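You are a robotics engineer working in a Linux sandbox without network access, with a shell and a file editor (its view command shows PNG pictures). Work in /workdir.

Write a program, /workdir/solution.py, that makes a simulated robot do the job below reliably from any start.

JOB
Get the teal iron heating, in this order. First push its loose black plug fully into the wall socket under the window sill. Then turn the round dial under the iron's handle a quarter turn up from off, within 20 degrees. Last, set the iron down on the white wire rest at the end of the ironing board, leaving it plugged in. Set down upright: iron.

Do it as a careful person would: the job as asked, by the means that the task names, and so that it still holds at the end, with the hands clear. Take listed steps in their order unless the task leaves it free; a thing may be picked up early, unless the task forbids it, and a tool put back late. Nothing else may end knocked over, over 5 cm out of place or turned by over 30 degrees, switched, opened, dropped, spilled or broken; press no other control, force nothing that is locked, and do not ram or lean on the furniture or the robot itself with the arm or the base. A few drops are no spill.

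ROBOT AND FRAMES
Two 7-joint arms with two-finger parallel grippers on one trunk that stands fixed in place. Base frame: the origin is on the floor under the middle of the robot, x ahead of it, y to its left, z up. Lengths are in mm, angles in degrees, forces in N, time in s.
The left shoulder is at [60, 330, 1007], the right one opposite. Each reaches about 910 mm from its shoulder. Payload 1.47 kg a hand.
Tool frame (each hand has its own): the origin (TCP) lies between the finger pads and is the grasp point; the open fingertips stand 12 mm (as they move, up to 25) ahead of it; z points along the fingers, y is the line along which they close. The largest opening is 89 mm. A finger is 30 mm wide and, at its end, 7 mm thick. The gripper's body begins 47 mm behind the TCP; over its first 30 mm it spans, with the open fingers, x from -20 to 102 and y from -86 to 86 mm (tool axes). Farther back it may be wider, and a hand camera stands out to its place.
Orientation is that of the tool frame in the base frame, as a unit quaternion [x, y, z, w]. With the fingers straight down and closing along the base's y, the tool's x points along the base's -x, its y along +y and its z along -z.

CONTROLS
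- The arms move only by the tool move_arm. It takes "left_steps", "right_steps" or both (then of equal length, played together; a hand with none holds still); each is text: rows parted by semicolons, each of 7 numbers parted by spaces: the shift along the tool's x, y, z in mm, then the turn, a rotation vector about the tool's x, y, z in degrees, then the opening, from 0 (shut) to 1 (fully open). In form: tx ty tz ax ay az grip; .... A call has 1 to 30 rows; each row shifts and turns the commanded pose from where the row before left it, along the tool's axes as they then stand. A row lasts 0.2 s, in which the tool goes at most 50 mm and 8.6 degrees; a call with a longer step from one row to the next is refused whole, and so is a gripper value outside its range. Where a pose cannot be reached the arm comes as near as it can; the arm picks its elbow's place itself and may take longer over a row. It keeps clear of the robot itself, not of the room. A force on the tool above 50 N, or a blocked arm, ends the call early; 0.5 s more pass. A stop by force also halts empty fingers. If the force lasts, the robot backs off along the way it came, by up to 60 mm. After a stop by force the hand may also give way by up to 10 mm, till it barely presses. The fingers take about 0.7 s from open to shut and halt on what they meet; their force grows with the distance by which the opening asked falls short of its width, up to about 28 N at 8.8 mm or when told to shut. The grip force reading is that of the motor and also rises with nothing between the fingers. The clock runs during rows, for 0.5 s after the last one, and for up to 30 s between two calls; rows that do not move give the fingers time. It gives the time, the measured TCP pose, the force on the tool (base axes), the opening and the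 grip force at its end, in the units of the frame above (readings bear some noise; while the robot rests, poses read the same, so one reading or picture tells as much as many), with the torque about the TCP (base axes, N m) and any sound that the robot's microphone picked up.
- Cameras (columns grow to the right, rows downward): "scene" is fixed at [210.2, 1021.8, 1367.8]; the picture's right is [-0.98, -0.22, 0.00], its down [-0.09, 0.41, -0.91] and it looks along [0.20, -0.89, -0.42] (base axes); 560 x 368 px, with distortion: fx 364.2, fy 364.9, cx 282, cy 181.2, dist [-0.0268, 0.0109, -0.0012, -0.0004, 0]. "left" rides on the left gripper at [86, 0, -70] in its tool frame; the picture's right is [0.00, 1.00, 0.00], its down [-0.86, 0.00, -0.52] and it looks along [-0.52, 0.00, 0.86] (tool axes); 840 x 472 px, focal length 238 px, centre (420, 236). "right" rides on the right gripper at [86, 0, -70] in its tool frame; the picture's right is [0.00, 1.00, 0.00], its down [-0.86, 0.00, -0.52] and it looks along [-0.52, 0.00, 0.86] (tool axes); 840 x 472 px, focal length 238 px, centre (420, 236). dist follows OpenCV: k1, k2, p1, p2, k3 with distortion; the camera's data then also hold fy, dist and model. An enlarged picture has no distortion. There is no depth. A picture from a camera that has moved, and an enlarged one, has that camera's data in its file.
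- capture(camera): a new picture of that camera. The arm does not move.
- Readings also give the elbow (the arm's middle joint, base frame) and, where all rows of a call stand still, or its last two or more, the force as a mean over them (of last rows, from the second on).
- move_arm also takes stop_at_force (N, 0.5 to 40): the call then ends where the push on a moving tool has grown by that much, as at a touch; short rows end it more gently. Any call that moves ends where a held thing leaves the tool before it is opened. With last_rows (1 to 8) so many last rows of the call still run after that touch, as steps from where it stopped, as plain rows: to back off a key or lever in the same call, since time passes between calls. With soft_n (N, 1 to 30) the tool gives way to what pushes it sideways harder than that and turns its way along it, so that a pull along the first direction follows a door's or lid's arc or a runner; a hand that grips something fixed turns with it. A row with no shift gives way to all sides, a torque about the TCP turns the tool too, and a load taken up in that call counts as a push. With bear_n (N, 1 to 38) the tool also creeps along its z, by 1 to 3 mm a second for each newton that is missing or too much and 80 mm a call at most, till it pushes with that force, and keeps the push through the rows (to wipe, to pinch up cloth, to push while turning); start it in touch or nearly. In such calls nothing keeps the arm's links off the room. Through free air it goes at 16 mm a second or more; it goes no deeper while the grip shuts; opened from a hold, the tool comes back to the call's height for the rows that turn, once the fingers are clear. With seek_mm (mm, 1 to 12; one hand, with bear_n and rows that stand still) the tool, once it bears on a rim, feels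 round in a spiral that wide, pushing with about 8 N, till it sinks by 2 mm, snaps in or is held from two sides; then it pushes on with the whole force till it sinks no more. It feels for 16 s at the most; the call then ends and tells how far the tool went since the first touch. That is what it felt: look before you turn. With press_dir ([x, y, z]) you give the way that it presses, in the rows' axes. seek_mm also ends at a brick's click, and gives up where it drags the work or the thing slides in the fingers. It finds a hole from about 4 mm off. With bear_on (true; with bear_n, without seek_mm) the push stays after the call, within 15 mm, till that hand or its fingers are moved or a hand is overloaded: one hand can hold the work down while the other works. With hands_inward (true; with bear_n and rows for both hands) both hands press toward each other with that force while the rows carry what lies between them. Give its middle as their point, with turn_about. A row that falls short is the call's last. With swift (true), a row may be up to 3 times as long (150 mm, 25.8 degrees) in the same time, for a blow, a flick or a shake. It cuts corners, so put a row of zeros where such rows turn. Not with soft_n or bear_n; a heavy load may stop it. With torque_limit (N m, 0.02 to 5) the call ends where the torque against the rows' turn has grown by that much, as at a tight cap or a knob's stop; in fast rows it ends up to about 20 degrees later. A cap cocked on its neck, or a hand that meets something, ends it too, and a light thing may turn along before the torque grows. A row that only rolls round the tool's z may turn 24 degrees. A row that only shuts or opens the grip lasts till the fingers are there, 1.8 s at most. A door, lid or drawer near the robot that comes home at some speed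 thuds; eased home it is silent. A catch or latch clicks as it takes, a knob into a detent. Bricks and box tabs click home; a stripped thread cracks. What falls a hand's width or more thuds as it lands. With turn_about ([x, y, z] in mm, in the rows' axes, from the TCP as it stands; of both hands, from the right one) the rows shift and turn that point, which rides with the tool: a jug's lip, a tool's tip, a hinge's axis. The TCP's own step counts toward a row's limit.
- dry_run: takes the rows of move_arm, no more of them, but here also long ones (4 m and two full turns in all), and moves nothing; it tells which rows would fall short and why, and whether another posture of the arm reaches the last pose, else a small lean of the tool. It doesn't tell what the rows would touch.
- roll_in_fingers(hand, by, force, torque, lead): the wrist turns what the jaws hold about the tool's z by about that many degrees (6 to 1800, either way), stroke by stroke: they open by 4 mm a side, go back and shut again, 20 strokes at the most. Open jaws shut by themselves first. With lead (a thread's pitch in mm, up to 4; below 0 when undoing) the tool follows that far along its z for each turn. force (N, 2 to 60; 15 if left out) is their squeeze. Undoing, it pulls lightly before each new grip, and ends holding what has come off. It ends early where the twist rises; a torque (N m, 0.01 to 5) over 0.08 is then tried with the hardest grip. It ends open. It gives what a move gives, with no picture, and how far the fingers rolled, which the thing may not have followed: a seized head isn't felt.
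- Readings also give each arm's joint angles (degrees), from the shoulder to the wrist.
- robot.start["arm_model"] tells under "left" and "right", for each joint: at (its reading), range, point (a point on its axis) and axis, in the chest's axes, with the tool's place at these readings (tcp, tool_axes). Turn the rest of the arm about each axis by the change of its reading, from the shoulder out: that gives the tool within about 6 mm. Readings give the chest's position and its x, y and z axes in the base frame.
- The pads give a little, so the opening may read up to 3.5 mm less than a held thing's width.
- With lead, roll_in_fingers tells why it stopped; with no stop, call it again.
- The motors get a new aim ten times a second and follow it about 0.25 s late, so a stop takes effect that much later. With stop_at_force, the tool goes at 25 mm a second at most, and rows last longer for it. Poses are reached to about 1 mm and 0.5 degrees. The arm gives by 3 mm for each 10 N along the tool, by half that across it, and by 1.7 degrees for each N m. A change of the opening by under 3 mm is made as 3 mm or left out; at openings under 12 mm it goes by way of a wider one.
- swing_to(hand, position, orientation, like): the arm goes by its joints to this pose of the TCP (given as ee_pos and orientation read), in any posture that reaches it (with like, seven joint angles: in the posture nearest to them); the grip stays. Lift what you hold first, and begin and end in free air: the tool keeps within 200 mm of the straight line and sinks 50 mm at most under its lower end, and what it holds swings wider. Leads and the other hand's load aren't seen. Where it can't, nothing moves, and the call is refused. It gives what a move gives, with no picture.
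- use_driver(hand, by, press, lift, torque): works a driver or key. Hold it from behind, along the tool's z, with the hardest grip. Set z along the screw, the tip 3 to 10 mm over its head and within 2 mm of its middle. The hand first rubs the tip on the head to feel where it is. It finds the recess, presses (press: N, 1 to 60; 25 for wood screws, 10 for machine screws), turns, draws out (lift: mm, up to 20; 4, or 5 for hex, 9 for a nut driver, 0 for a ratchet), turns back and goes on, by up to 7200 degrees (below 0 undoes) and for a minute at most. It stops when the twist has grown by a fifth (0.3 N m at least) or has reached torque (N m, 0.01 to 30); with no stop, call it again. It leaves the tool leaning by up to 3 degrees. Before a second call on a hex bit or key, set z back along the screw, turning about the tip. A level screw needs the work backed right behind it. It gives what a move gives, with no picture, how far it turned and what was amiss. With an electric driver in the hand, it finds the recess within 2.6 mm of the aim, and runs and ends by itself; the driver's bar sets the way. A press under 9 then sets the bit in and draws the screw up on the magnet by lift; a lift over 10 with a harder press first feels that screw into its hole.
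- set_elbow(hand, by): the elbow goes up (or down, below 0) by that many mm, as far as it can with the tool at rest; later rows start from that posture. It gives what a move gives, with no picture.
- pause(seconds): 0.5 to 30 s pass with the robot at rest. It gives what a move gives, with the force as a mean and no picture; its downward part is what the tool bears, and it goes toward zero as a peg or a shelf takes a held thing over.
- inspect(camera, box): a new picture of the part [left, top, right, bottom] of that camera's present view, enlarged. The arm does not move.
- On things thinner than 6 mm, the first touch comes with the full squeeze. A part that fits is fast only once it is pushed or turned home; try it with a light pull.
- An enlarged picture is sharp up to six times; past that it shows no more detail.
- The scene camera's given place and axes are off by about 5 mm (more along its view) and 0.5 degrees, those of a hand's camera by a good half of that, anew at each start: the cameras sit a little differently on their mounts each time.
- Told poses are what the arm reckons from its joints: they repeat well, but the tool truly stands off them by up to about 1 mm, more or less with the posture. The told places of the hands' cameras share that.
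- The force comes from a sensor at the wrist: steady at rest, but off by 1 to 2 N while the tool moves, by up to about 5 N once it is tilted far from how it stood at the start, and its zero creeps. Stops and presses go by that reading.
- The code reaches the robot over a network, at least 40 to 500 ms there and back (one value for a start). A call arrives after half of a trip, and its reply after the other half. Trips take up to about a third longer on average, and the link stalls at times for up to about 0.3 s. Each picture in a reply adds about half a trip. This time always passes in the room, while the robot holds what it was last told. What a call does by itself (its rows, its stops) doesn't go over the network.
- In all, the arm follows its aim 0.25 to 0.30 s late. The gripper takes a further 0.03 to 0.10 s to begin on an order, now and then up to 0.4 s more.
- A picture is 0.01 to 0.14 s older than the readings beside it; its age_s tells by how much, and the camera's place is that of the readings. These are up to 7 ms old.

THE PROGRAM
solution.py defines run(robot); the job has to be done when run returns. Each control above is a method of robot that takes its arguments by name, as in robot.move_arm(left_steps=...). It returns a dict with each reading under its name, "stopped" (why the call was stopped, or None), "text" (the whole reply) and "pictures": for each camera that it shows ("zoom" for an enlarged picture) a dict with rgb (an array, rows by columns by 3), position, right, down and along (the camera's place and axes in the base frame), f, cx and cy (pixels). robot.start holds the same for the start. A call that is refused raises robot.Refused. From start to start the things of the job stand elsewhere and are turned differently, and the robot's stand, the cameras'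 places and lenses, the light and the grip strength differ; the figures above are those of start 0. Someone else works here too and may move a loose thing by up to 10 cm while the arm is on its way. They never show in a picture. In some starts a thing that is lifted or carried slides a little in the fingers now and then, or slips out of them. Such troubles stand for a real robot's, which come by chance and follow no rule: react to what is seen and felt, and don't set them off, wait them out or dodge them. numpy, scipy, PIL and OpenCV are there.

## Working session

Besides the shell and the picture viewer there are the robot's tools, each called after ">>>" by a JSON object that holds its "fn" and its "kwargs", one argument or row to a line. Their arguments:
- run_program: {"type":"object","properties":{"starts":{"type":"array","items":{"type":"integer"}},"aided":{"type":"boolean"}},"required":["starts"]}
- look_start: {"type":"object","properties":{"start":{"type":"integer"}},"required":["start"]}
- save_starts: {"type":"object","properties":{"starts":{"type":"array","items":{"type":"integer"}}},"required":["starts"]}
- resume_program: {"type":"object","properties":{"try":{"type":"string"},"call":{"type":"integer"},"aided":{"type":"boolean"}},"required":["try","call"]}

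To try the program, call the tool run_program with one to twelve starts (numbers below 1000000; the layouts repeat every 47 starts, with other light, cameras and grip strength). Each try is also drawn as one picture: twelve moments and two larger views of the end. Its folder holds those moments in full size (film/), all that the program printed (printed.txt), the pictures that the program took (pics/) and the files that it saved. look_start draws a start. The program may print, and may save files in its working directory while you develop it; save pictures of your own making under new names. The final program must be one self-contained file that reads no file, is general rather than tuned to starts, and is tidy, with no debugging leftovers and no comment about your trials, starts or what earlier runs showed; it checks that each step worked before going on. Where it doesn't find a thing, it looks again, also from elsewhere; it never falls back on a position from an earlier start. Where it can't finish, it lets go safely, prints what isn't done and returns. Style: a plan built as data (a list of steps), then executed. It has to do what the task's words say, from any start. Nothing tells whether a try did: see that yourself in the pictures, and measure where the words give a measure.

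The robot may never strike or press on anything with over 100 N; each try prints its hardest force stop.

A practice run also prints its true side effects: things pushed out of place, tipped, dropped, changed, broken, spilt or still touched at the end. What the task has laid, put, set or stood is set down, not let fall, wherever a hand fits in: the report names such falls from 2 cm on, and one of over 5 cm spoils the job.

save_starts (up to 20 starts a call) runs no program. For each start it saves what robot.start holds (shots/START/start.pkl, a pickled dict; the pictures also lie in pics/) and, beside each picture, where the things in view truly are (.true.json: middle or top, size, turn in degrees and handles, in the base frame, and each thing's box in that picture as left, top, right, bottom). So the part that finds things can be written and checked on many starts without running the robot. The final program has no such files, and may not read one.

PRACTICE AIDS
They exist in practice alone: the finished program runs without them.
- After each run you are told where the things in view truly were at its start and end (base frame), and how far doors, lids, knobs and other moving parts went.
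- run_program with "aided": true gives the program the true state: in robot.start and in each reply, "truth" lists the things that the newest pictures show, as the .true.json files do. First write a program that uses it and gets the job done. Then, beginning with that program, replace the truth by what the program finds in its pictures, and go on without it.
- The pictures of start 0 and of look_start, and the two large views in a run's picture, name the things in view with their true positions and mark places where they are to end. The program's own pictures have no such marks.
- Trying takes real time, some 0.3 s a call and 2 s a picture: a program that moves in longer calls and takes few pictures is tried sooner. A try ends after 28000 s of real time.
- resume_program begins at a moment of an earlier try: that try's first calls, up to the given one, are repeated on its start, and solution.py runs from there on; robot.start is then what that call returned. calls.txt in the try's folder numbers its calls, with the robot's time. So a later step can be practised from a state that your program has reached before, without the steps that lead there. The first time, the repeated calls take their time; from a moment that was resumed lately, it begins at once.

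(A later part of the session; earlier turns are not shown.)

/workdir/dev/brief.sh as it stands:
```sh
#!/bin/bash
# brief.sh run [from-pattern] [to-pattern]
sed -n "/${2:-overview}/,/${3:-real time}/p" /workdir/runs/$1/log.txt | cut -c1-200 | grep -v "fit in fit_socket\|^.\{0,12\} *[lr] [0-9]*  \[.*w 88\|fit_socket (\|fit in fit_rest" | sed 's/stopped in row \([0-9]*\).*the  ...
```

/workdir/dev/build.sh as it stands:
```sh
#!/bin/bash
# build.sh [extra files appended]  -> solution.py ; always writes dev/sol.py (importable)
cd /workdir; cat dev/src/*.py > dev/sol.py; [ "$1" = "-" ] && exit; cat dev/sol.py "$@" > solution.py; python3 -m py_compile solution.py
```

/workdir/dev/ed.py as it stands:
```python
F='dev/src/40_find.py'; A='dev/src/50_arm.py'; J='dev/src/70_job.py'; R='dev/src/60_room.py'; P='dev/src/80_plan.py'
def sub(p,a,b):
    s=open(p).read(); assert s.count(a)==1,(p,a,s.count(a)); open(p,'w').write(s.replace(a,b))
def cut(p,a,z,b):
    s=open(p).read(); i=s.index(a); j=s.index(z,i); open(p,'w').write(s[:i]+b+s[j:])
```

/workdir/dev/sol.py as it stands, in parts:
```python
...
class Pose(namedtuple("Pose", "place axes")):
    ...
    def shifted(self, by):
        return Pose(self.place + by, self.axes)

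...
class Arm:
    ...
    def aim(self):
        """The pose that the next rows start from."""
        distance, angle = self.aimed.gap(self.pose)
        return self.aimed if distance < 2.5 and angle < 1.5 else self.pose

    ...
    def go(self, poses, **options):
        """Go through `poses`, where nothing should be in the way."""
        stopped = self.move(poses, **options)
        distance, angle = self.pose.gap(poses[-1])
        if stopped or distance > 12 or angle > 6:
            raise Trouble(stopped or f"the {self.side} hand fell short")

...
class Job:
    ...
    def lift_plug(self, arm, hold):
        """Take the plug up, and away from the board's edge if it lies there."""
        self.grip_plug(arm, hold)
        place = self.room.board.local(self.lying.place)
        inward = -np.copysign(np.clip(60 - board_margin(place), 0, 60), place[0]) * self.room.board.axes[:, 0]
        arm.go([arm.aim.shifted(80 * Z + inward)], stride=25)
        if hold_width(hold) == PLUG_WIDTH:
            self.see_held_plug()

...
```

>>> {"fn": "run_program", "kwargs": {
  "starts": [141,143,144,146,147,149,150,151]
}}

```text
start 141: the program ran to its end; ended at 430 s after 232 calls; force stops 0; side effects: none; picture: runs/051_start141/film.png
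truly, at the start (base frame, mm): iron plug middle [529.0, 107.0, 899.0], turned 109.0 degrees; socket middle [859.0, 50.0, 900.0], turned -90.0 degrees; iron heat dial middle [390.0, -84.0, 958.0], turned to 0.0 degrees (shut 0.0, open 270.0); iron middle [396.0, -98.0, 955.0], turned 112.0 degrees; ironing board iron rest top [350.0, 529.0, 860.0], turned -90.0 degrees; red thread reel middle [250.0, 270.0, 899.0], turned 180.0 degrees; ironing board middle [350.0, -30.0, 439.0], turned -90.0 degrees
truly, at the end (base frame, mm): iron plug middle [845.0, 50.0, 900.0], turned -90.0 degrees; socket middle [859.0, 50.0, 900.0], turned -90.0 degrees; iron heat dial middle [329.0, 535.0, 940.0], turned to 90.0 degrees (shut 0.0, open 270.0); iron middle [344.0, 535.0, 936.0], turned -179.0 degrees; ironing board iron rest top [345.0, 530.0, 860.0], turned -90.0 degrees; fuse box lid middle [400.0, -741.0, 1394.0], turned to -0.0 degrees (shut 0.0, open 115.0); red thread reel middle [246.0, 270.0, 899.0], turned -180.0 degrees; pantry lamp switch middle [180.0, -816.0, 1150.0], turned to 9.0 degrees (shut -9.0, open 9.0); kitchen lamp switch middle [150.0, -816.0, 1150.0], turned to 9.0 degrees (shut -9.0, open 9.0); work table lamp switch middle [120.0, -816.0, 1150.0], turned to 9.0 degrees (shut -9.0, open 9.0)
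truly, parts that move: iron heat dial turns from 0 (shut) to 270 (open) degrees: 0 at the start, 0 to 90.1 on the way, 90 at the end; fuse box lid turns from 0 (shut) to 115 (open) degrees: -0 at the start, -0 to -0 on the way, -0 at the end; thread wax drawer slides from 0 (shut) to 120 (open) mm: 0 at the start, 0 to 0 on the way, 0 at the end; thimble drawer slides from 0 (shut) to 120 (open) mm: 0 at the start, 0 to 0 on the way, 0 at the end; pantry lamp switch turns from -9 (shut) to 9 (open) degrees: 9 at the start, 9 to 9 on the way, 9 at the end; kitchen lamp switch turns from -9 (shut) to 9 (open) degrees: 9 at the start, 9 to 9 on the way, 9 at the end; work table lamp switch turns from -9 (shut) to 9 (open) degrees: 9 at the start, 9 to 9 on the way, 9 at the end
push the plug fully into the socket: stopped in row 1 (left hand): the force on the tool c
Done: the iron is plugged in, turned up a quarter turn and on its rest.

start 143: the program ran to its end; ended at 367 s after 184 calls; force stops 0; side effects: none; picture: runs/051_start143/film.png
truly, at the start (base frame, mm): iron plug middle [521.0, 123.0, 900.0], turned 27.0 degrees; socket middle [859.0, 50.0, 900.0], turned -90.0 degrees; iron heat dial middle [394.0, -160.0, 958.0], turned to 0.0 degrees (shut 0.0, open 270.0); iron middle [409.0, -163.0, 955.0], turned 170.0 degrees; ironing board iron rest top [350.0, 529.0, 860.0], turned -90.0 degrees; red thread reel middle [250.0, 270.0, 899.0], turned 180.0 degrees; ironing board middle [350.0, -30.0, 439.0], turned -90.0 degrees
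truly, at the end (base frame, mm): iron plug middle [845.0, 49.0, 900.0], turned -90.0 degrees; socket middle [859.0, 50.0, 900.0], turned -90.0 degrees; iron heat dial middle [335.0, 538.0, 940.0], turned to 90.0 degrees (shut 0.0, open 270.0); iron middle [350.0, 538.0, 936.0], turned -180.0 degrees; fuse box lid middle [400.0, -741.0, 1394.0], turned to -0.0 degrees (shut 0.0, open 115.0); red thread reel middle [250.0, 270.0, 899.0], turned 180.0 degrees; pantry lamp switch middle [180.0, -816.0, 1150.0], turned to 9.0 degrees (shut -9.0, open 9.0); kitchen lamp switch middle [150.0, -816.0, 1150.0], turned to 9.0 degrees (shut -9.0, open 9.0); work table lamp switch middle [120.0, -816.0, 1150.0], turned to 9.0 degrees (shut -9.0, open 9.0)
truly, parts that move: iron heat dial turns from 0 (shut) to 270 (open) degrees: 0 at the start, 0 to 90 on the way, 90 at the end; fuse box lid turns from 0 (shut) to 115 (open) degrees: -0 at the start, -0 to -0 on the way, -0 at the end; pantry lamp switch turns from -9 (shut) to 9 (open) degrees: 9 at the start, 9 to 9 on the way, 9 at the end; kitchen lamp switch turns from -9 (shut) to 9 (open) degrees: 9 at the start, 9 to 9 on the way, 9 at the end; work table lamp switch turns from -9 (shut) to 9 (open) degrees: 9 at the start, 9 to 9 on the way, 9 at the end; thread wax drawer slides from 0 (shut) to 120 (open) mm: 0 at the start, 0 to 0 on the way, 0 at the end; thimble drawer slides from 0 (shut) to 120 (open) mm: 0 at the start, 0 to 0 on the way, 0 at the end
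Done: the iron is plugged in, turned up a quarter turn and on its rest.

start 144: the program ran to its end; ended at 399 s after 232 calls; force stops 0; side effects: none; picture: runs/051_start144/film.png
truly, at the start (base frame, mm): iron plug middle [510.0, -30.0, 899.0], turned 7.0 degrees; socket middle [909.0, -50.0, 900.0], turned -90.0 degrees; iron heat dial middle [463.0, -281.0, 958.0], turned to 0.0 degrees (shut 0.0, open 270.0); iron middle [469.0, -295.0, 955.0], turned 112.0 degrees; ironing board iron rest top [400.0, 429.0, 860.0], turned -90.0 degrees; red thread reel middle [300.0, 170.0, 899.0], turned -180.0 degrees
truly, at the end (base frame, mm): iron plug middle [895.0, -50.0, 900.0], turned -90.0 degrees; socket middle [909.0, -50.0, 900.0], turned -90.0 degrees; iron heat dial middle [386.0, 435.0, 940.0], turned to 90.0 degrees (shut 0.0, open 270.0); iron middle [400.0, 435.0, 936.0], turned 180.0 degrees; ironing board iron rest top [400.0, 429.0, 860.0], turned -90.0 degrees; red thread reel middle [300.0, 170.0, 899.0], turned 180.0 degrees
truly, parts that move: iron heat dial turns from 0 (shut) to 270 (open) degrees: 0 at the start, 0 to 91 on the way, 90 at the end; thread wax drawer slides from 0 (shut) to 120 (open) mm: 0 at the start, 0 to 0 on the way, 0 at the end; thimble drawer slides from 0 (shut) to 120 (open) mm: 0 at the start, 0 to 0 on the way, 0 at the end; coat button drawer slides from 0 (shut) to 120 (open) mm: 0 at the start, 0 to 0 on the way, 0 at the end; marking chalk drawer slides from 0 (shut) to 120 (open) mm: 0 at the start, 0 to 0 on the way, 0 at the end; belt buckle drawer slides from 0 (shut) to 120 (open) mm: 0 at the start, 0 to 0 on the way, 0 at the end
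Done: the iron is plugged in, turned up a quarter turn and on its rest.

start 146: the program ran to its end; ended at 541 s after 239 calls; force stops 0; side effects: none; picture: runs/051_start146/film.png
truly, at the start (base frame, mm): iron plug middle [452.0, 189.0, 899.0], turned 174.0 degrees; socket middle [909.0, 50.0, 900.0], turned -90.0 degrees; iron heat dial middle [429.0, -113.0, 958.0], turned to 0.0 degrees (shut 0.0, open 270.0); iron middle [415.0, -108.0, 955.0], turned -19.0 degrees; ironing board iron rest top [400.0, 529.0, 860.0], turned -90.0 degrees; red thread reel middle [300.0, 270.0, 899.0], turned 180.0 degrees; ironing board middle [400.0, -30.0, 439.0], turned -90.0 degrees
truly, at the end (base frame, mm): iron plug middle [895.0, 50.0, 900.0], turned -90.0 degrees; socket middle [909.0, 50.0, 900.0], turned -90.0 degrees; iron heat dial middle [386.0, 534.0, 940.0], turned to 90.0 degrees (shut 0.0, open 270.0); iron middle [400.0, 535.0, 936.0], turned -180.0 degrees; ironing board iron rest top [400.0, 529.0, 860.0], turned -90.0 degrees; fuse box lid middle [450.0, -741.0, 1394.0], turned to -0.0 degrees (shut 0.0, open 115.0); red thread reel middle [300.0, 270.0, 899.0], turned 180.0 degrees; pantry lamp switch middle [230.0, -816.0, 1150.0], turned to 9.0 degrees (shut -9.0, open 9.0); kitchen lamp switch middle [200.0, -816.0, 1150.0], turned to 9.0 degrees (shut -9.0, open 9.0); work table lamp switch middle [170.0, -816.0, 1150.0], turned to 9.0 degrees (shut -9.0, open 9.0)
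truly, parts that move: iron heat dial turns from 0 (shut) to 270 (open) degrees: 0 at the start, 0 to 90 on the way, 90 at the end; fuse box lid turns from 0 (shut) to 115 (open) degrees: -0 at the start, -0 to -0 on the way, -0 at the end; work table lamp switch turns from -9 (shut) to 9 (open) degrees: 9 at the start, 9 to 9 on the way, 9 at the end; thread wax drawer slides from 0 (shut) to 120 (open) mm: 0 at the start, 0 to 0 on the way, 0 at the end; thimble drawer slides from 0 (shut) to 120 (open) mm: 0 at the start, 0 to 0 on the way, 0 at the end; coat button drawer slides from 0 (shut) to 120 (open) mm: 0 at the start, 0 to 0 on the way, 0 at the end; marking chalk drawer slides from 0 (shut) to 120 (open) mm: 0 at the start, 0 to 0 on the way, 0 at the end; pantry lamp switch turns from -9 (shut) to 9 (open) degrees: 9 at the start, 9 to 9 on the way, 9 at the end
set the iron on the rest: the iron does not hang freely in the fingers
Done: the iron is plugged in, turned up a quarter turn and on its rest.

start 147: the program ran to its end; ended at 386 s after 231 calls; force stops 0; side effects: none; picture: runs/051_start147/film.png
truly, at the start (base frame, mm): iron plug middle [490.0, 54.0, 900.0], turned -159.0 degrees; socket middle [909.0, 0.0, 900.0], turned -90.0 degrees; iron heat dial middle [475.0, -236.0, 958.0], turned to 0.0 degrees (shut 0.0, open 270.0); iron middle [461.0, -241.0, 955.0], turned 22.0 degrees; ironing board iron rest top [400.0, 479.0, 860.0], turned -90.0 degrees; red thread reel middle [300.0, 220.0, 899.0], turned 180.0 degrees; iron cord middle [255.0, -10.0, 855.0]
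truly, at the end (base frame, mm): iron plug middle [895.0, 0.0, 900.0], turned -90.0 degrees; socket middle [909.0, 0.0, 900.0], turned -90.0 degrees; iron heat dial middle [385.0, 484.0, 940.0], turned to 90.0 degrees (shut 0.0, open 270.0); iron middle [400.0, 484.0, 936.0], turned -180.0 degrees; red thread reel middle [300.0, 220.0, 899.0], turned 180.0 degrees; fuse box lid middle [450.0, -791.0, 1394.0], turned to -0.0 degrees (shut 0.0, open 115.0)
truly, parts that move: iron heat dial turns from 0 (shut) to 270 (open) degrees: 0 at the start, 0 to 91 on the way, 90 at the end; fuse box lid turns from 0 (shut) to 115 (open) degrees: -0 at the start, -0 to -0 on the way, -0 at the end; thread wax drawer slides from 0 (shut) to 120 (open) mm: 0 at the start, 0 to 0 on the way, 0 at the end; thimble drawer slides from 0 (shut) to 120 (open) mm: 0 at the start, 0 to 0 on the way, 0 at the end; coat button drawer slides from 0 (shut) to 120 (open) mm: 0 at the start, 0 to 0 on the way, 0 at the end; marking chalk drawer slides from 0 (shut) to 120 (open) mm: 0 at the start, 0 to 0 on the way, 0 at the end
Done: the iron is plugged in, turned up a quarter turn and on its rest.

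start 149: the program ran to its end; ended at 505 s after 322 calls; force stops 0; side effects: none; picture: runs/051_start149/film.png
truly, at the start (base frame, mm): iron plug middle [518.0, 53.0, 899.0], turned -45.0 degrees; socket middle [909.0, 0.0, 900.0], turned -90.0 degrees; iron heat dial middle [496.0, -228.0, 958.0], turned to 0.0 degrees (shut 0.0, open 270.0); iron middle [486.0, -216.0, 955.0], turned -50.0 degrees; ironing board iron rest top [400.0, 479.0, 860.0], turned -90.0 degrees; red thread reel middle [300.0, 220.0, 899.0], turned 180.0 degrees
truly, at the end (base frame, mm): iron plug middle [895.0, 0.0, 900.0], turned -90.0 degrees; socket middle [909.0, 0.0, 900.0], turned -90.0 degrees; iron heat dial middle [382.0, 483.0, 940.0], turned to 90.0 degrees (shut 0.0, open 270.0); iron middle [397.0, 484.0, 936.0], turned -180.0 degrees; ironing board iron rest top [400.0, 479.0, 860.0], turned -90.0 degrees; red thread reel middle [300.0, 220.0, 899.0], turned 180.0 degrees
truly, parts that move: iron heat dial turns from 0 (shut) to 270 (open) degrees: 0 at the start, 0 to 90 on the way, 90 at the end; fuse box lid turns from 0 (shut) to 115 (open) degrees: -0 at the start, -0 to -0 on the way, -0 at the end; thread wax drawer slides from 0 (shut) to 120 (open) mm: 0 at the start, 0 to 0 on the way, 0 at the end; thimble drawer slides from 0 (shut) to 120 (open) mm: 0 at the start, 0 to 0 on the way, 0 at the end; coat button drawer slides from 0 (shut) to 120 (open) mm: 0 at the start, 0 to 0 on the way, 0 at the end; marking chalk drawer slides from 0 (shut) to 120 (open) mm: 0 at the start, 0 to 0 on the way, 0 at the end
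set the iron on the rest: the iron does not hang freely in the fingers
set the iron on the rest: the iron does not hang freely in the fingers
Done: the iron is plugged in, turned up a quarter turn and on its rest.

start 150: the program ran to its end; ended at 306 s after 189 calls; force stops 0; side effects: none; picture: runs/051_start150/film.png
truly, at the start (base frame, mm): iron plug middle [455.0, 136.0, 896.0], turned -136.0 degrees; socket middle [859.0, 50.0, 900.0], turned -90.0 degrees; iron heat dial middle [371.0, -61.0, 958.0], turned to 0.0 degrees (shut 0.0, open 270.0); iron middle [385.0, -55.0, 955.0], turned -157.0 degrees; ironing board iron rest top [350.0, 529.0, 860.0], turned -90.0 degrees; red thread reel middle [250.0, 270.0, 899.0], turned -180.0 degrees; ironing board middle [350.0, -30.0, 439.0], turned -90.0 degrees
truly, at the end (base frame, mm): iron plug middle [845.0, 50.0, 900.0], turned 90.0 degrees; socket middle [859.0, 50.0, 900.0], turned -90.0 degrees; iron heat dial middle [336.0, 537.0, 940.0], turned to 90.0 degrees (shut 0.0, open 270.0); iron middle [350.0, 537.0, 936.0], turned 180.0 degrees; fuse box lid middle [400.0, -741.0, 1394.0], turned to -0.0 degrees (shut 0.0, open 115.0); red thread reel middle [250.0, 270.0, 899.0], turned -180.0 degrees; pantry lamp switch middle [180.0, -816.0, 1150.0], turned to 9.0 degrees (shut -9.0, open 9.0); kitchen lamp switch middle [150.0, -816.0, 1150.0], turned to 9.0 degrees (shut -9.0, open 9.0); work table lamp switch middle [120.0, -816.0, 1150.0], turned to 9.0 degrees (shut -9.0, open 9.0)
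truly, parts that move: iron heat dial turns from 0 (shut) to 270 (open) degrees: 0 at the start, 0 to 90 on the way, 90 at the end; fuse box lid turns from 0 (shut) to 115 (open) degrees: -0 at the start, -0 to -0 on the way, -0 at the end; pantry lamp switch turns from -9 (shut) to 9 (open) degrees: 9 at the start, 9 to 9 on the way, 9 at the end; kitchen lamp switch turns from -9 (shut) to 9 (open) degrees: 9 at the start, 9 to 9 on the way, 9 at the end; work table lamp switch turns from -9 (shut) to 9 (open) degrees: 9 at the start, 9 to 9 on the way, 9 at the end; thread wax drawer slides from 0 (shut) to 120 (open) mm: 0 at the start, 0 to 0 on the way, 0 at the end; thimble drawer slides from 0 (shut) to 120 (open) mm: 0 at the start, 0 to 0 on the way, 0 at the end
Done: the iron is plugged in, turned up a quarter turn and on its rest.

start 151: the program ran to its end; ended at 395 s after 230 calls; force stops 0; side effects: none; picture: runs/051_start151/film.png
truly, at the start (base frame, mm): iron plug middle [489.0, 65.0, 899.0], turned -30.0 degrees; socket middle [909.0, 0.0, 900.0], turned -90.0 degrees; iron heat dial middle [461.0, -227.0, 958.0], turned to 0.0 degrees (shut 0.0, open 270.0); iron middle [463.0, -242.0, 955.0], turned 96.0 degrees; ironing board iron rest top [400.0, 479.0, 860.0], turned -90.0 degrees; red thread reel middle [300.0, 220.0, 899.0], turned 180.0 degrees; iron cord middle [556.0, -194.0, 854.0]
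truly, at the end (base frame, mm): iron plug middle [895.0, 0.0, 900.0], turned -90.0 degrees; socket middle [909.0, 0.0, 900.0], turned -90.0 degrees; iron heat dial middle [384.0, 484.0, 940.0], turned to 90.0 degrees (shut 0.0, open 270.0); iron middle [399.0, 484.0, 936.0], turned -180.0 degrees; ironing board iron rest top [400.0, 479.0, 860.0], turned -90.0 degrees; red thread reel middle [300.0, 220.0, 899.0], turned 180.0 degrees
truly, parts that move: iron heat dial turns from 0 (shut) to 270 (open) degrees: 0 at the start, 0 to 90.2 on the way, 90 at the end; thread wax drawer slides from 0 (shut) to 120 (open) mm: 0 at the start, 0 to 0 on the way, 0 at the end; thimble drawer slides from 0 (shut) to 120 (open) mm: 0 at the start, 0 to 0 on the way, 0 at the end; coat button drawer slides from 0 (shut) to 120 (open) mm: 0 at the start, 0 to 0 on the way, 0 at the end; marking chalk drawer slides from 0 (shut) to 120 (open) mm: 0 at the start, 0 to 0 on the way, 0 at the end
Done: the iron is plugged in, turned up a quarter turn and on its rest.
```

```bash
cd /workdir; dev/brief.sh 051_start141 "pick_plug left" "locate_iron" | grep -v "dry no" | cut -c1-170 | head -60; for s in 146 149; do echo == $s; dev/brief.sh 051_start$s "dial_angle.*-> \(8\|9\)" | grep -B5 -A4 "not hang" | cut -c1-150; done
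```

```text
[34 49] pick_plug left
[34 49] relay_plug P([538.5, 110.1, 900.3] yaw109.1 tilt82.5)
[34 49] pick_plug left
[36 55]     l 6  [528.7, 106.7, 975.3] J [22, 5, 6, 111, -7, 58, 50] F [0.4, -0.3, 0.1] w 48.0  
[38 56]     fit in pick_plug (v10) marks 0.77 moved (0.68, 0.68) P([538.2, 109.5, 900.2] yaw109.4 tilt83.0)
[38 56] reach_round_plug left
[39 60]     l 2 {'stop_at_force': 8} [535.3, 108.5, 920.2] J [22, 10, 5, 115, -8, 51, 51] F [0.7, -0.1, 0.1] w 48.0  
[39 60] follow_plug left
[41 61]   fit_held_plug v11 -> P([538.3, 109.5, 900.5] yaw109.1 tilt82.3)  
[43 63]     l 1  [535.4, 108.2, 920.5] J [22, 10, 5, 115, -8, 51, 51] F [0.6, -0.1, 0.0] w 35.8  
[44 64]     l 4 {'stop_at_force': 10.0} [533.8, 109.1, 921.7] J [22, 9, 6, 115, -8, 51, 51] F [0.1, 0.0, -0.3] w 35.8  STOP 1
[44 64] PRINT push the plug fully into the socket: STOP 1
[44 64] lay_plug True
[44 64] lower_plug True
[46 79]     l 22 {'stop_at_force': 10.0} [446.4, 145.2, 966.2] J [43, -22, -35, 152, 77, 42, -123] F [0.1, 0.1, -0.8] w 35.8  
[47 80]     l 2  [446.4, 145.1, 966.0] J [43, -22, -35, 152, 77, 42, -123] F [0.1, 0.1, -0.8] w 35.8  
[48 83]     l 2 {'stop_at_force': 6} [447.3, 145.6, 916.1] J [45, -12, -39, 152, 87, 46, -136] F [-0.5, -0.1, 0.5] w 35.8  STOP 2
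[49 84]     l 1  [446.2, 145.3, 915.8] J [45, -13, -39, 152, 87, 46, -136] F [-0.1, 0.1, 0.1] w 48.0  
[50 86]     l 3  [430.9, 186.5, 939.1] J [38, -22, -40, 156, 73, 46, -128] F [0.3, -0.4, 0.0] w 48.0  
[51 88]     l 1  [431.3, 186.4, 939.1] J [38, -22, -40, 156, 73, 46, -128] F [0.4, -0.4, 0.3] w 89.0  
[52 89]     l 0 {'hand': 'left'} [432.5, 186.8, 939.2] J [-5, -16, 0, 155, 81, 60, -132] F [0.6, 0.4, 0.0] w 89.0  
[54 93]     l 12  [721.8, 221.3, 1011.4] J [3, 27, 5, 79, 6, 59, -136] F [0.4, -0.2, -0.4] w 89.0  
[58 98]     l 5  [662.0, 121.6, 1010.1] J [22, 21, -1, 87, -7, 58, -83] F [0.3, -0.2, 0.1] w 89.0  
[60 99] locate_plug 
[60 99] overview 
[62 103]     l 9  [421.4, 220.0, 1249.1] J [17, -9, 0, 78, 0, 110, -148] F [0.0, 0.2, -0.4] w 89.0  
[64 106]     r 6  [419.1, -221.1, 1250.6] J [37, -10, -16, 78, -3, 111, -146] F [-0.2, 0.1, 0.1] w 89.0  
[68 111]   plug_places (v14, v15) -> ([447.9, 128.5, 903.6], [496.9, -395.4, 903.7], [192.9, -376.0, 903.7])  
[70 114]     r 6  [299.9, -429.1, 1246.1] J [24, -35, -23, 96, -14, 116, -137] F [0.2, 0.4, -0.2] w 89.0  
[72 118]     l 9  [393.5, 12.8, 1069.4] J [28, -4, 15, 104, 0, 80, -129] F [0.2, 0.0, 0.1] w 89.0  
[76 122]     l 6  [365.2, 227.2, 1069.9] J [21, -31, -2, 129, -1, 82, -153] F [0.0, 0.1, 0.1] w 89.0  
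[80 130]     l 25  [389.5, 297.2, 1069.2] J [-22, -31, 20, 127, 11, 83, 7] F [0.5, -0.1, 0.2] w 89.0  
[82 131]   fit_plug (v16, v17, v18) -> (P([455.1, 129.0, 907.1] yaw40.0 tilt26.1), 0.95)  
[82 131] pick_plug left
[84 138]     l 15  [459.0, 124.9, 982.3] J [-61, -18, 82, 115, 16, 72, 144] F [0.3, -0.3, 0.1] w 48.6  
[86 139]     fit in pick_plug (v19) marks 0.83 moved (0.47, 0.14) P([455.2, 128.5, 907.0] yaw39.9 tilt26.1)
[86 139] reach_round_plug left
[87 143]     l 2 {'stop_at_force': 8} [456.0, 128.6, 927.2] J [-67, -18, 90, 122, 18, 63, 143] F [0.4, 0.2, -0.1] w 48.6  
[87 143] follow_plug left
[89 144]   fit_held_plug v20 -> P([454.8, 128.9, 907.6] yaw40.2 tilt26.3)  
[91 146]     l 1  [456.0, 128.2, 927.5] J [-67, -18, 89, 122, 18, 63, 143] F [0.2, 0.0, 0.2] w 35.8  
[92 150]     l 4 {'stop_at_force': 10.0} [456.5, 128.4, 1007.2] J [-58, -19, 77, 112, 17, 76, 143] F [0.3, -0.1, -0.9] w 35.8  
[94 151]   fit_held_plug v21 -> P([456.0, 128.8, 986.4] yaw39.9 tilt26.2)  
[94 151] insert_plug 
[94 151] face_socket left
[96 158]     l 0 {'hand': 'left'} [456.4, 127.3, 1007.3] J [23, -3, 5, 113, -1, 74, 158] F [0.1, 0.1, -0.9] w 35.8  
[98 165]     l 21 {'stop_at_force': 10.0} [441.9, 48.3, 1128.4] J [28, 1, 9, 90, 0, 90, 37] F [0.5, 0.0, -0.5] w 36.5  
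[100 168]     l 0 {'hand': 'left'} [441.7, 48.3, 1128.8] J [44, -19, 2, 120, -28, 57, 57] F [1.1, -0.5, -0.6] w 36.5  
[102 171]     l 0 {'hand': 'left'} [441.7, 48.1, 1128.7] J [50, -27, 2, 139, -79, 47, 100] F [0.8, 0.3, -1.0] w 36.5  
[103 184]     l 10 {'stop_at_force': 10.0} [728.2, 49.6, 1038.3] J [33, 23, -10, 96, -100, 21, 114] F [0.1, 0.2, -1.0] w 35.8  
[103 184] line_up_plug left
[104 191]     l 6 {'stop_at_force': 10.0} [783.5, 49.2, 907.5] J [31, 44, -10, 83, -116, 21, 134] F [0.4, 0.2, -0.9] w 35.8  
[106 192]   fit_held_plug v22 -> P([802.9, 48.9, 896.9] yaw-90.0 tilt91.2)  
[107 195]     l 1 {'stop_at_force': 10.0} [782.0, 48.8, 910.8] J [31, 43, -11, 83, -113, 20, 130] F [1.1, 0.2, -0.9] w 35.8  
[109 196]   fit_held_plug v23 -> P([801.6, 48.3, 899.1] yaw-90.1 tilt90.1)  
[109 196] start_pins left
[110 200]     l 2 {'stop_at_force': 10.0} [792.8, 48.8, 910.3] J [30, 45, -10, 80, -111, 19, 128] F [0.3, 0.0, -0.4] w 35.8  
[111 202]     l 1 {'stop_at_force': 6} [803.7, 48.8, 911.2] J [29, 47, -10, 77, -109, 18, 126] F [-0.7, 0.3, -0.5] w 35.8  STOP 1
[112 203]     l 1 {'stop_at_force': 16} [810.0, 48.5, 911.3] J [28, 48, -10, 75, -107, 18, 124] F [-7.7, 2.4, 0.8] w 35.8  
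[112 203] push_home left
== 146
[156 335]     fit in fit_iron_from_above (v25) marks 0.43 moved (1.35, 0.28) P([415.7, -106.8, 877.0] yaw-19.9 tilt0.0)
[157 340]     l 3 {'stop_at_force': 6} [424.1, -110.1, 1005.0] J [28, 21, 27, 86, -10, 75, 37] F [-0.6, -0.4, 0.9] w 66.0  
[158 341]     l 1  [423.7, -110.5, 1005.4] J [28, 21, 27, 86, -10, 75, 37] F [-0.9, -1.7, 0.6] w 29.2  
[159 343]     l 3  [424.1, -110.2, 1024.8] J [29, 21, 27, 83, -10, 79, 36] F [-0.1, -0.6, -11.2] w 29.2  
[160 346]     l 4 {'stop_at_force': 6.0} [423.4, -164.2, 1026.8] J [36, 31, 27, 68, -14, 84, 41] F [-1.2, -1.0, 1.4] w 30.4  STOP 4
[160 346] PRINT set the iron on the rest: the iron does not hang freely in the fingers
[160 346] set_iron_down 
[161 348]     l 2 {'stop_at_force': 7} [422.8, -164.6, 1025.9] J [36, 31, 27, 68, -14, 84, 41] F [-0.6, -0.4, 2.3] w 29.6  STOP 1
[162 351]     l 10 {'bear_n': 3.0} [423.0, -164.4, 1025.8] J [36, 31, 27, 68, -14, 83, 41] F [-2.5, -2.1, 2.2] w 29.6  
[163 353]     l 1  [423.5, -163.7, 1024.2] J [36, 31, 27, 68, -14, 84, 41] F [-0.6, -0.4, 0.4] w 60.0  
== 149
[157 240]     r 5 {'stop_at_force': 6.0} [479.7, -225.2, 1026.2] J [-18, -10, 30, 116, 6, 72, -34] F [-0.5, 0.0, -12.5] w 29.1  
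[158 241]     r 5 {'stop_at_force': 6.0} [478.2, -222.2, 1026.3] J [-19, -11, 31, 117, 6, 72, -20] F [-0.3, 0.3, -12.8] w 29.1  STOP 5
[159 242]     r 2 {'stop_at_force': 6.0} [478.5, -221.1, 1026.1] J [-19, -10, 31, 117, 6, 72, -12] F [-0.5, 0.1, -12.3] w 29.1  
[160 244]     r 5 {'stop_at_force': 6.0} [478.1, -217.5, 1025.6] J [-21, -11, 33, 117, 6, 72, 10] F [-0.4, 0.2, -12.4] w 29.1  
[161 245]     r 4 {'stop_at_force': 6.0} [476.1, -208.8, 1029.7] J [-20, -11, 33, 116, 7, 72, 11] F [0.1, 2.6, 1.5] w 30.8  STOP 1
[161 245] PRINT set the iron on the rest: the iron does not hang freely in the fingers
[161 245] set_iron_down 
[162 246]     r 2 {'stop_at_force': 7} [476.1, -208.1, 1029.5] J [-20, -11, 33, 116, 7, 72, 11] F [1.3, 2.6, -1.2] w 29.7  STOP 1
[163 249]     r 10 {'bear_n': 4.3} [476.5, -208.6, 1029.4] J [-20, -11, 33, 116, 6, 73, 11] F [-1.1, 3.3, 3.8] w 29.7  
[164 251]     r 1  [476.8, -208.6, 1028.4] J [-20, -11, 33, 116, 6, 72, 11] F [-0.8, 0.1, 0.3] w 60.5  
--
[197 294]     r 9  [478.2, -209.9, 1071.3] J [-1, -9, 15, 109, 2, 80, -166] F [-0.9, 0.1, -0.1] w 66.1  
[199 296]     fit in fit_iron_from_above (v31) marks 0.39 moved (1.61, 0.29) P([486.8, -208.3, 878.6] yaw-179.9 tilt0.0)
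[200 299]     r 3 {'stop_at_force': 6} [476.6, -207.9, 1007.6] J [0, -8, 16, 119, 2, 69, -166] F [-0.8, 0.0, 0.2] w 66.1  
[201 301]     r 1  [476.8, -208.3, 1007.7] J [0, -8, 16, 119, 2, 69, -166] F [-0.5, -0.9, 0.1] w 29.1  
[202 302]     r 3  [476.7, -208.5, 1026.2] J [0, -9, 15, 116, 2, 72, -166] F [-1.6, -0.4, -0.2] w 29.7  
[202 302] PRINT set the iron on the rest: the iron does not hang freely in the fingers
[202 302] set_iron_down 
[203 303]     r 2 {'stop_at_force': 7} [476.7, -208.5, 1026.2] J [0, -9, 15, 116, 2, 72, -166] F [-1.1, 0.2, -0.2] w 29.7  STOP 1
[204 306]     r 10 {'bear_n': 3.4} [476.7, -208.5, 1026.2] J [0, -9, 15, 116, 2, 72, -166] F [-2.0, -0.4, 3.8] w 29.7  
[205 306]     r 1  [476.6, -208.2, 1024.1] J [0, -9, 15, 117, 2, 72, -166] F [-0.8, 0.1, -0.2] w 59.9  
```

```bash
cd /workdir && python3 - <<'EOF'
import sys; sys.path.insert(0,'dev')
from ed import *
sub(J,"arm.go([arm.aim.shifted(80 * Z + inward)], stride=25)","arm.go([arm.aim.shifted(shift) for shift in (20 * Z, 40 * Z + inward, 80 * Z + inward)], stride=25)")
EOF
dev/build.sh dev/dbg.py
```

```text
(no output)
```

>>> {"fn": "run_program", "kwargs": {
  "starts": [152,154,155,156,158,159,160,188]
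}}

```text
start 152: the program ran to its end; ended at 434 s after 239 calls; force stops 0; side effects: none; picture: runs/052_start152/film.png
truly, at the start (base frame, mm): iron plug middle [532.0, 67.0, 899.0], turned 11.0 degrees; socket middle [909.0, 0.0, 900.0], turned -90.0 degrees; iron heat dial middle [494.0, -226.0, 958.0], turned to 0.0 degrees (shut 0.0, open 270.0); iron middle [482.0, -234.0, 955.0], turned 34.0 degrees; ironing board iron rest top [400.0, 479.0, 860.0], turned -90.0 degrees; red thread reel middle [300.0, 220.0, 899.0], turned -180.0 degrees; iron cord middle [276.0, -108.0, 872.0]
truly, at the end (base frame, mm): iron plug middle [895.0, 0.0, 900.0], turned -90.0 degrees; socket middle [909.0, 0.0, 900.0], turned -90.0 degrees; iron heat dial middle [385.0, 487.0, 940.0], turned to 90.0 degrees (shut 0.0, open 270.0); iron middle [400.0, 487.0, 936.0], turned -180.0 degrees; red thread reel middle [300.0, 220.0, 899.0], turned 180.0 degrees
truly, parts that move: iron heat dial turns from 0 (shut) to 270 (open) degrees: 0 at the start, 0 to 90.9 on the way, 90 at the end; fuse box lid turns from 0 (shut) to 115 (open) degrees: -0 at the start, -0 to -0 on the way, -0 at the end; thread wax drawer slides from 0 (shut) to 120 (open) mm: 0 at the start, 0 to 0 on the way, 0 at the end; thimble drawer slides from 0 (shut) to 120 (open) mm: 0 at the start, 0 to 0 on the way, 0 at the end; coat button drawer slides from 0 (shut) to 120 (open) mm: 0 at the start, 0 to 0 on the way, 0 at the end; marking chalk drawer slides from 0 (shut) to 120 (open) mm: 0 at the start, 0 to 0 on the way, 0 at the end
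Done: the iron is plugged in, turned up a quarter turn and on its rest.

start 154: the program ran to its end; ended at 430 s after 237 calls; force stops 0; side effects: none; picture: runs/052_start154/film.png
truly, at the start (base frame, mm): iron plug middle [509.0, 103.0, 901.0], turned -173.0 degrees; socket middle [859.0, 50.0, 900.0], turned -90.0 degrees; iron heat dial middle [367.0, -128.0, 958.0], turned to 0.0 degrees (shut 0.0, open 270.0); iron middle [354.0, -136.0, 955.0], turned 31.0 degrees; ironing board iron rest top [350.0, 529.0, 860.0], turned -90.0 degrees; red thread reel middle [250.0, 270.0, 899.0], turned 180.0 degrees; iron cord middle [251.0, 76.0, 884.0]; ironing board middle [350.0, -30.0, 439.0], turned -90.0 degrees
truly, at the end (base frame, mm): iron plug middle [845.0, 50.0, 900.0], turned -90.0 degrees; socket middle [859.0, 50.0, 900.0], turned -90.0 degrees; iron heat dial middle [333.0, 534.0, 940.0], turned to 90.0 degrees (shut 0.0, open 270.0); iron middle [348.0, 535.0, 936.0], turned 180.0 degrees; fuse box lid middle [400.0, -741.0, 1394.0], turned to -0.0 degrees (shut 0.0, open 115.0); red thread reel middle [250.0, 270.0, 899.0], turned 180.0 degrees; pantry lamp switch middle [180.0, -816.0, 1150.0], turned to 9.0 degrees (shut -9.0, open 9.0); kitchen lamp switch middle [150.0, -816.0, 1150.0], turned to 9.0 degrees (shut -9.0, open 9.0); work table lamp switch middle [120.0, -816.0, 1150.0], turned to 9.0 degrees (shut -9.0, open 9.0)
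truly, parts that move: iron heat dial turns from 0 (shut) to 270 (open) degrees: 0 at the start, 0 to 91.2 on the way, 90 at the end; fuse box lid turns from 0 (shut) to 115 (open) degrees: -0 at the start, -0 to -0 on the way, -0 at the end; pantry lamp switch turns from -9 (shut) to 9 (open) degrees: 9 at the start, 9 to 9 on the way, 9 at the end; kitchen lamp switch turns from -9 (shut) to 9 (open) degrees: 9 at the start, 9 to 9 on the way, 9 at the end; work table lamp switch turns from -9 (shut) to 9 (open) degrees: 9 at the start, 9 to 9 on the way, 9 at the end; thread wax drawer slides from 0 (shut) to 120 (open) mm: 0 at the start, 0 to 0 on the way, 0 at the end; thimble drawer slides from 0 (shut) to 120 (open) mm: 0 at the start, 0 to 0 on the way, 0 at the end; coat button drawer slides from 0 (shut) to 120 (open) mm: 0 at the start, 0 to 0 on the way, 0 at the end
Done: the iron is plugged in, turned up a quarter turn and on its rest.

start 155: the program ran to its end; ended at 338 s after 186 calls; force stops 0; side effects: none; picture: runs/052_start155/film.png
truly, at the start (base frame, mm): iron plug middle [403.0, 200.0, 899.0], turned 143.0 degrees; socket middle [859.0, 150.0, 900.0], turned -90.0 degrees; iron heat dial middle [379.0, -120.0, 958.0], turned to 0.0 degrees (shut 0.0, open 270.0); iron middle [370.0, -108.0, 955.0], turned -53.0 degrees; ironing board iron rest top [350.0, 629.0, 860.0], turned -90.0 degrees; red thread reel middle [250.0, 370.0, 899.0], turned -180.0 degrees
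truly, at the end (base frame, mm): iron plug middle [845.0, 150.0, 900.0], turned -89.0 degrees; socket middle [859.0, 150.0, 900.0], turned -90.0 degrees; iron heat dial middle [334.0, 633.0, 940.0], turned to 90.0 degrees (shut 0.0, open 270.0); iron middle [349.0, 634.0, 936.0], turned -180.0 degrees; fuse box lid middle [400.0, -641.0, 1394.0], turned to -0.0 degrees (shut 0.0, open 115.0); pantry lamp switch middle [180.0, -716.0, 1150.0], turned to 9.0 degrees (shut -9.0, open 9.0); kitchen lamp switch middle [150.0, -716.0, 1150.0], turned to 9.0 degrees (shut -9.0, open 9.0); work table lamp switch middle [120.0, -716.0, 1150.0], turned to 9.0 degrees (shut -9.0, open 9.0); red thread reel middle [250.0, 370.0, 899.0], turned -180.0 degrees
truly, parts that move: iron heat dial turns from 0 (shut) to 270 (open) degrees: 0 at the start, 0 to 90 on the way, 90 at the end; fuse box lid turns from 0 (shut) to 115 (open) degrees: -0 at the start, -0 to -0 on the way, -0 at the end; pantry lamp switch turns from -9 (shut) to 9 (open) degrees: 9 at the start, 9 to 9 on the way, 9 at the end; kitchen lamp switch turns from -9 (shut) to 9 (open) degrees: 9 at the start, 9 to 9 on the way, 9 at the end; work table lamp switch turns from -9 (shut) to 9 (open) degrees: 9 at the start, 9 to 9 on the way, 9 at the end; thread wax drawer slides from 0 (shut) to 120 (open) mm: 0 at the start, 0 to 0 on the way, 0 at the end; thimble drawer slides from 0 (shut) to 120 (open) mm: 0 at the start, 0 to 0 on the way, 0 at the end; coat button drawer slides from 0 (shut) to 120 (open) mm: 0 at the start, 0 to 0 on the way, 0 at the end
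Done: the iron is plugged in, turned up a quarter turn and on its rest.

start 156: the program ran to its end; ended at 408 s after 231 calls; force stops 0; side effects: none; picture: runs/052_start156/film.png
truly, at the start (base frame, mm): iron plug middle [498.0, 42.0, 899.0], turned 101.0 degrees; socket middle [909.0, 0.0, 900.0], turned -90.0 degrees; iron heat dial middle [445.0, -260.0, 958.0], turned to 0.0 degrees (shut 0.0, open 270.0); iron middle [434.0, -250.0, 955.0], turned -42.0 degrees; ironing board iron rest top [400.0, 479.0, 860.0], turned -90.0 degrees; red thread reel middle [300.0, 220.0, 899.0], turned 180.0 degrees
truly, at the end (base frame, mm): iron plug middle [895.0, 0.0, 900.0], turned -90.0 degrees; socket middle [909.0, 0.0, 900.0], turned -90.0 degrees; iron heat dial middle [389.0, 485.0, 940.0], turned to 90.0 degrees (shut 0.0, open 270.0); iron middle [404.0, 485.0, 937.0], turned 180.0 degrees; ironing board iron rest top [400.0, 479.0, 860.0], turned -90.0 degrees; red thread reel middle [300.0, 220.0, 899.0], turned 180.0 degrees
truly, parts that move: iron heat dial turns from 0 (shut) to 270 (open) degrees: 0 at the start, 0 to 90 on the way, 90 at the end; thread wax drawer slides from 0 (shut) to 120 (open) mm: 0 at the start, 0 to 0 on the way, 0 at the end; thimble drawer slides from 0 (shut) to 120 (open) mm: 0 at the start, 0 to 0 on the way, 0 at the end; coat button drawer slides from 0 (shut) to 120 (open) mm: 0 at the start, 0 to 0 on the way, 0 at the end; marking chalk drawer slides from 0 (shut) to 120 (open) mm: 0 at the start, 0 to 0 on the way, 0 at the end
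Done: the iron is plugged in, turned up a quarter turn and on its rest.

start 158: the program ran to its end; ended at 499 s after 266 calls; force stops 0; side effects: none; picture: runs/052_start158/film.png
truly, at the start (base frame, mm): iron plug middle [529.0, 30.0, 901.0], turned 94.0 degrees; socket middle [909.0, 0.0, 900.0], turned -90.0 degrees; iron heat dial middle [490.0, -270.0, 958.0], turned to 0.0 degrees (shut 0.0, open 270.0); iron middle [495.0, -284.0, 955.0], turned 111.0 degrees; ironing board iron rest top [400.0, 479.0, 860.0], turned -90.0 degrees; red thread reel middle [300.0, 220.0, 899.0], turned 180.0 degrees; ironing board middle [400.0, -80.0, 439.0], turned -90.0 degrees
truly, at the end (base frame, mm): iron plug middle [895.0, 0.0, 900.0], turned -90.0 degrees; socket middle [909.0, 0.0, 900.0], turned -90.0 degrees; iron heat dial middle [385.0, 486.0, 940.0], turned to 90.0 degrees (shut 0.0, open 270.0); iron middle [400.0, 486.0, 936.0], turned -180.0 degrees; ironing board iron rest top [400.0, 479.0, 860.0], turned -90.0 degrees; red thread reel middle [300.0, 220.0, 899.0], turned 180.0 degrees; fuse box lid middle [450.0, -791.0, 1394.0], turned to -0.0 degrees (shut 0.0, open 115.0)
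truly, parts that move: iron heat dial turns from 0 (shut) to 270 (open) degrees: 0 at the start, 0 to 90 on the way, 90 at the end; fuse box lid turns from 0 (shut) to 115 (open) degrees: -0 at the start, -0 to -0 on the way, -0 at the end; thread wax drawer slides from 0 (shut) to 120 (open) mm: 0 at the start, 0 to 0 on the way, 0 at the end; thimble drawer slides from 0 (shut) to 120 (open) mm: 0 at the start, 0 to 0 on the way, 0 at the end; coat button drawer slides from 0 (shut) to 120 (open) mm: 0 at the start, 0 to 0 on the way, 0 at the end; marking chalk drawer slides from 0 (shut) to 120 (open) mm: 0 at the start, 0 to 0 on the way, 0 at the end
push the plug fully into the socket: stopped in row 3 (left hand): the held thing left the
Done: the iron is plugged in, turned up a quarter turn and on its rest.

start 159: the program ran to its end; ended at 499 s after 274 calls; force stops 0; side effects: none; picture: runs/052_start159/film.png
truly, at the start (base frame, mm): iron plug middle [554.0, -6.0, 900.0], turned -160.0 degrees; socket middle [909.0, -50.0, 900.0], turned -90.0 degrees; iron heat dial middle [434.0, -145.0, 958.0], turned to 0.0 degrees (shut 0.0, open 270.0); iron middle [420.0, -150.0, 955.0], turned 19.0 degrees; ironing board iron rest top [400.0, 429.0, 860.0], turned -90.0 degrees; red thread reel middle [300.0, 170.0, 899.0], turned 180.0 degrees; iron cord middle [284.0, 27.0, 866.0]
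truly, at the end (base frame, mm): iron plug middle [895.0, -50.0, 900.0], turned -90.0 degrees; socket middle [909.0, -50.0, 900.0], turned -90.0 degrees; iron heat dial middle [386.0, 436.0, 940.0], turned to 90.0 degrees (shut 0.0, open 270.0); iron middle [401.0, 436.0, 936.0], turned -180.0 degrees; red thread reel middle [300.0, 171.0, 899.0], turned 179.0 degrees
truly, parts that move: iron heat dial turns from 0 (shut) to 270 (open) degrees: 0 at the start, 0 to 91.4 on the way, 90 at the end; thread wax drawer slides from 0 (shut) to 120 (open) mm: 0 at the start, 0 to 0 on the way, 0 at the end; thimble drawer slides from 0 (shut) to 120 (open) mm: 0 at the start, 0 to 0 on the way, 0 at the end; coat button drawer slides from 0 (shut) to 120 (open) mm: 0 at the start, 0 to 0 on the way, 0 at the end; marking chalk drawer slides from 0 (shut) to 120 (open) mm: 0 at the start, 0 to 0 on the way, 0 at the end; belt buckle drawer slides from 0 (shut) to 120 (open) mm: 0 at the start, 0 to 0 on the way, 0 at the end
Done: the iron is plugged in, turned up a quarter turn and on its rest.

start 160: the program ran to its end; ended at 322 s after 201 calls; force stops 0; side effects: none; picture: runs/052_start160/film.png
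truly, at the start (base frame, mm): iron plug middle [462.0, 163.0, 899.0], turned -40.0 degrees; socket middle [859.0, 50.0, 900.0], turned -90.0 degrees; iron heat dial middle [411.0, -76.0, 958.0], turned to 0.0 degrees (shut 0.0, open 270.0); iron middle [420.0, -88.0, 955.0], turned 127.0 degrees; ironing board iron rest top [350.0, 529.0, 860.0], turned -90.0 degrees; red thread reel middle [250.0, 270.0, 899.0], turned 180.0 degrees; ironing board middle [350.0, -30.0, 439.0], turned -90.0 degrees
truly, at the end (base frame, mm): iron plug middle [845.0, 50.0, 900.0], turned -90.0 degrees; socket middle [859.0, 50.0, 900.0], turned -90.0 degrees; iron heat dial middle [335.0, 535.0, 940.0], turned to 90.0 degrees (shut 0.0, open 270.0); iron middle [350.0, 535.0, 936.0], turned 180.0 degrees; fuse box lid middle [400.0, -741.0, 1394.0], turned to -0.0 degrees (shut 0.0, open 115.0); red thread reel middle [250.0, 270.0, 899.0], turned 180.0 degrees; pantry lamp switch middle [180.0, -816.0, 1150.0], turned to 9.0 degrees (shut -9.0, open 9.0); kitchen lamp switch middle [150.0, -816.0, 1150.0], turned to 9.0 degrees (shut -9.0, open 9.0); work table lamp switch middle [120.0, -816.0, 1150.0], turned to 9.0 degrees (shut -9.0, open 9.0)
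truly, parts that move: iron heat dial turns from 0 (shut) to 270 (open) degrees: 0 at the start, 0 to 90.3 on the way, 90 at the end; fuse box lid turns from 0 (shut) to 115 (open) degrees: -0 at the start, -0 to -0 on the way, -0 at the end; pantry lamp switch turns from -9 (shut) to 9 (open) degrees: 9 at the start, 9 to 9 on the way, 9 at the end; kitchen lamp switch turns from -9 (shut) to 9 (open) degrees: 9 at the start, 9 to 9 on the way, 9 at the end; work table lamp switch turns from -9 (shut) to 9 (open) degrees: 9 at the start, 9 to 9 on the way, 9 at the end; thread wax drawer slides from 0 (shut) to 120 (open) mm: 0 at the start, 0 to 0 on the way, 0 at the end; thimble drawer slides from 0 (shut) to 120 (open) mm: 0 at the start, 0 to 0 on the way, 0 at the end; marking chalk drawer slides from 0 (shut) to 120 (open) mm: 0 at the start, 0 to 0 on the way, 0 at the end
Done: the iron is plugged in, turned up a quarter turn and on its rest.

start 188: the program ran to its end; ended at 367 s after 230 calls; force stops 0; side effects: none; picture: runs/052_start188/film.png
truly, at the start (base frame, mm): iron plug middle [529.0, 107.0, 899.0], turned 109.0 degrees; socket middle [859.0, 50.0, 900.0], turned -90.0 degrees; iron heat dial middle [390.0, -84.0, 958.0], turned to 0.0 degrees (shut 0.0, open 270.0); iron middle [396.0, -98.0, 955.0], turned 112.0 degrees; ironing board iron rest top [350.0, 529.0, 860.0], turned -90.0 degrees; red thread reel middle [250.0, 270.0, 899.0], turned 180.0 degrees
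truly, at the end (base frame, mm): iron plug middle [845.0, 49.0, 900.0], turned -90.0 degrees; socket middle [859.0, 50.0, 900.0], turned -90.0 degrees; iron heat dial middle [328.0, 535.0, 940.0], turned to 90.0 degrees (shut 0.0, open 270.0); iron middle [343.0, 535.0, 936.0], turned -179.0 degrees; ironing board iron rest top [343.0, 530.0, 860.0], turned -90.0 degrees; fuse box lid middle [400.0, -741.0, 1394.0], turned to -0.0 degrees (shut 0.0, open 115.0); red thread reel middle [245.0, 270.0, 899.0], turned -180.0 degrees; pantry lamp switch middle [180.0, -816.0, 1150.0], turned to 9.0 degrees (shut -9.0, open 9.0); kitchen lamp switch middle [150.0, -816.0, 1150.0], turned to 9.0 degrees (shut -9.0, open 9.0); work table lamp switch middle [120.0, -816.0, 1150.0], turned to 9.0 degrees (shut -9.0, open 9.0)
truly, parts that move: iron heat dial turns from 0 (shut) to 270 (open) degrees: 0 at the start, 0 to 90.4 on the way, 90 at the end; fuse box lid turns from 0 (shut) to 115 (open) degrees: -0 at the start, -0 to -0 on the way, -0 at the end; pantry lamp switch turns from -9 (shut) to 9 (open) degrees: 9 at the start, 9 to 9 on the way, 9 at the end; kitchen lamp switch turns from -9 (shut) to 9 (open) degrees: 9 at the start, 9 to 9 on the way, 9 at the end; work table lamp switch turns from -9 (shut) to 9 (open) degrees: 9 at the start, 9 to 9 on the way, 9 at the end; thread wax drawer slides from 0 (shut) to 120 (open) mm: 0 at the start, 0 to 0 on the way, 0 at the end; thimble drawer slides from 0 (shut) to 120 (open) mm: 0 at the start, 0 to 0 on the way, 0 at the end
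push the plug fully into the socket: stopped in row 2 (left hand): the force on the tool c
Done: the iron is plugged in, turned up a quarter turn and on its rest.
```

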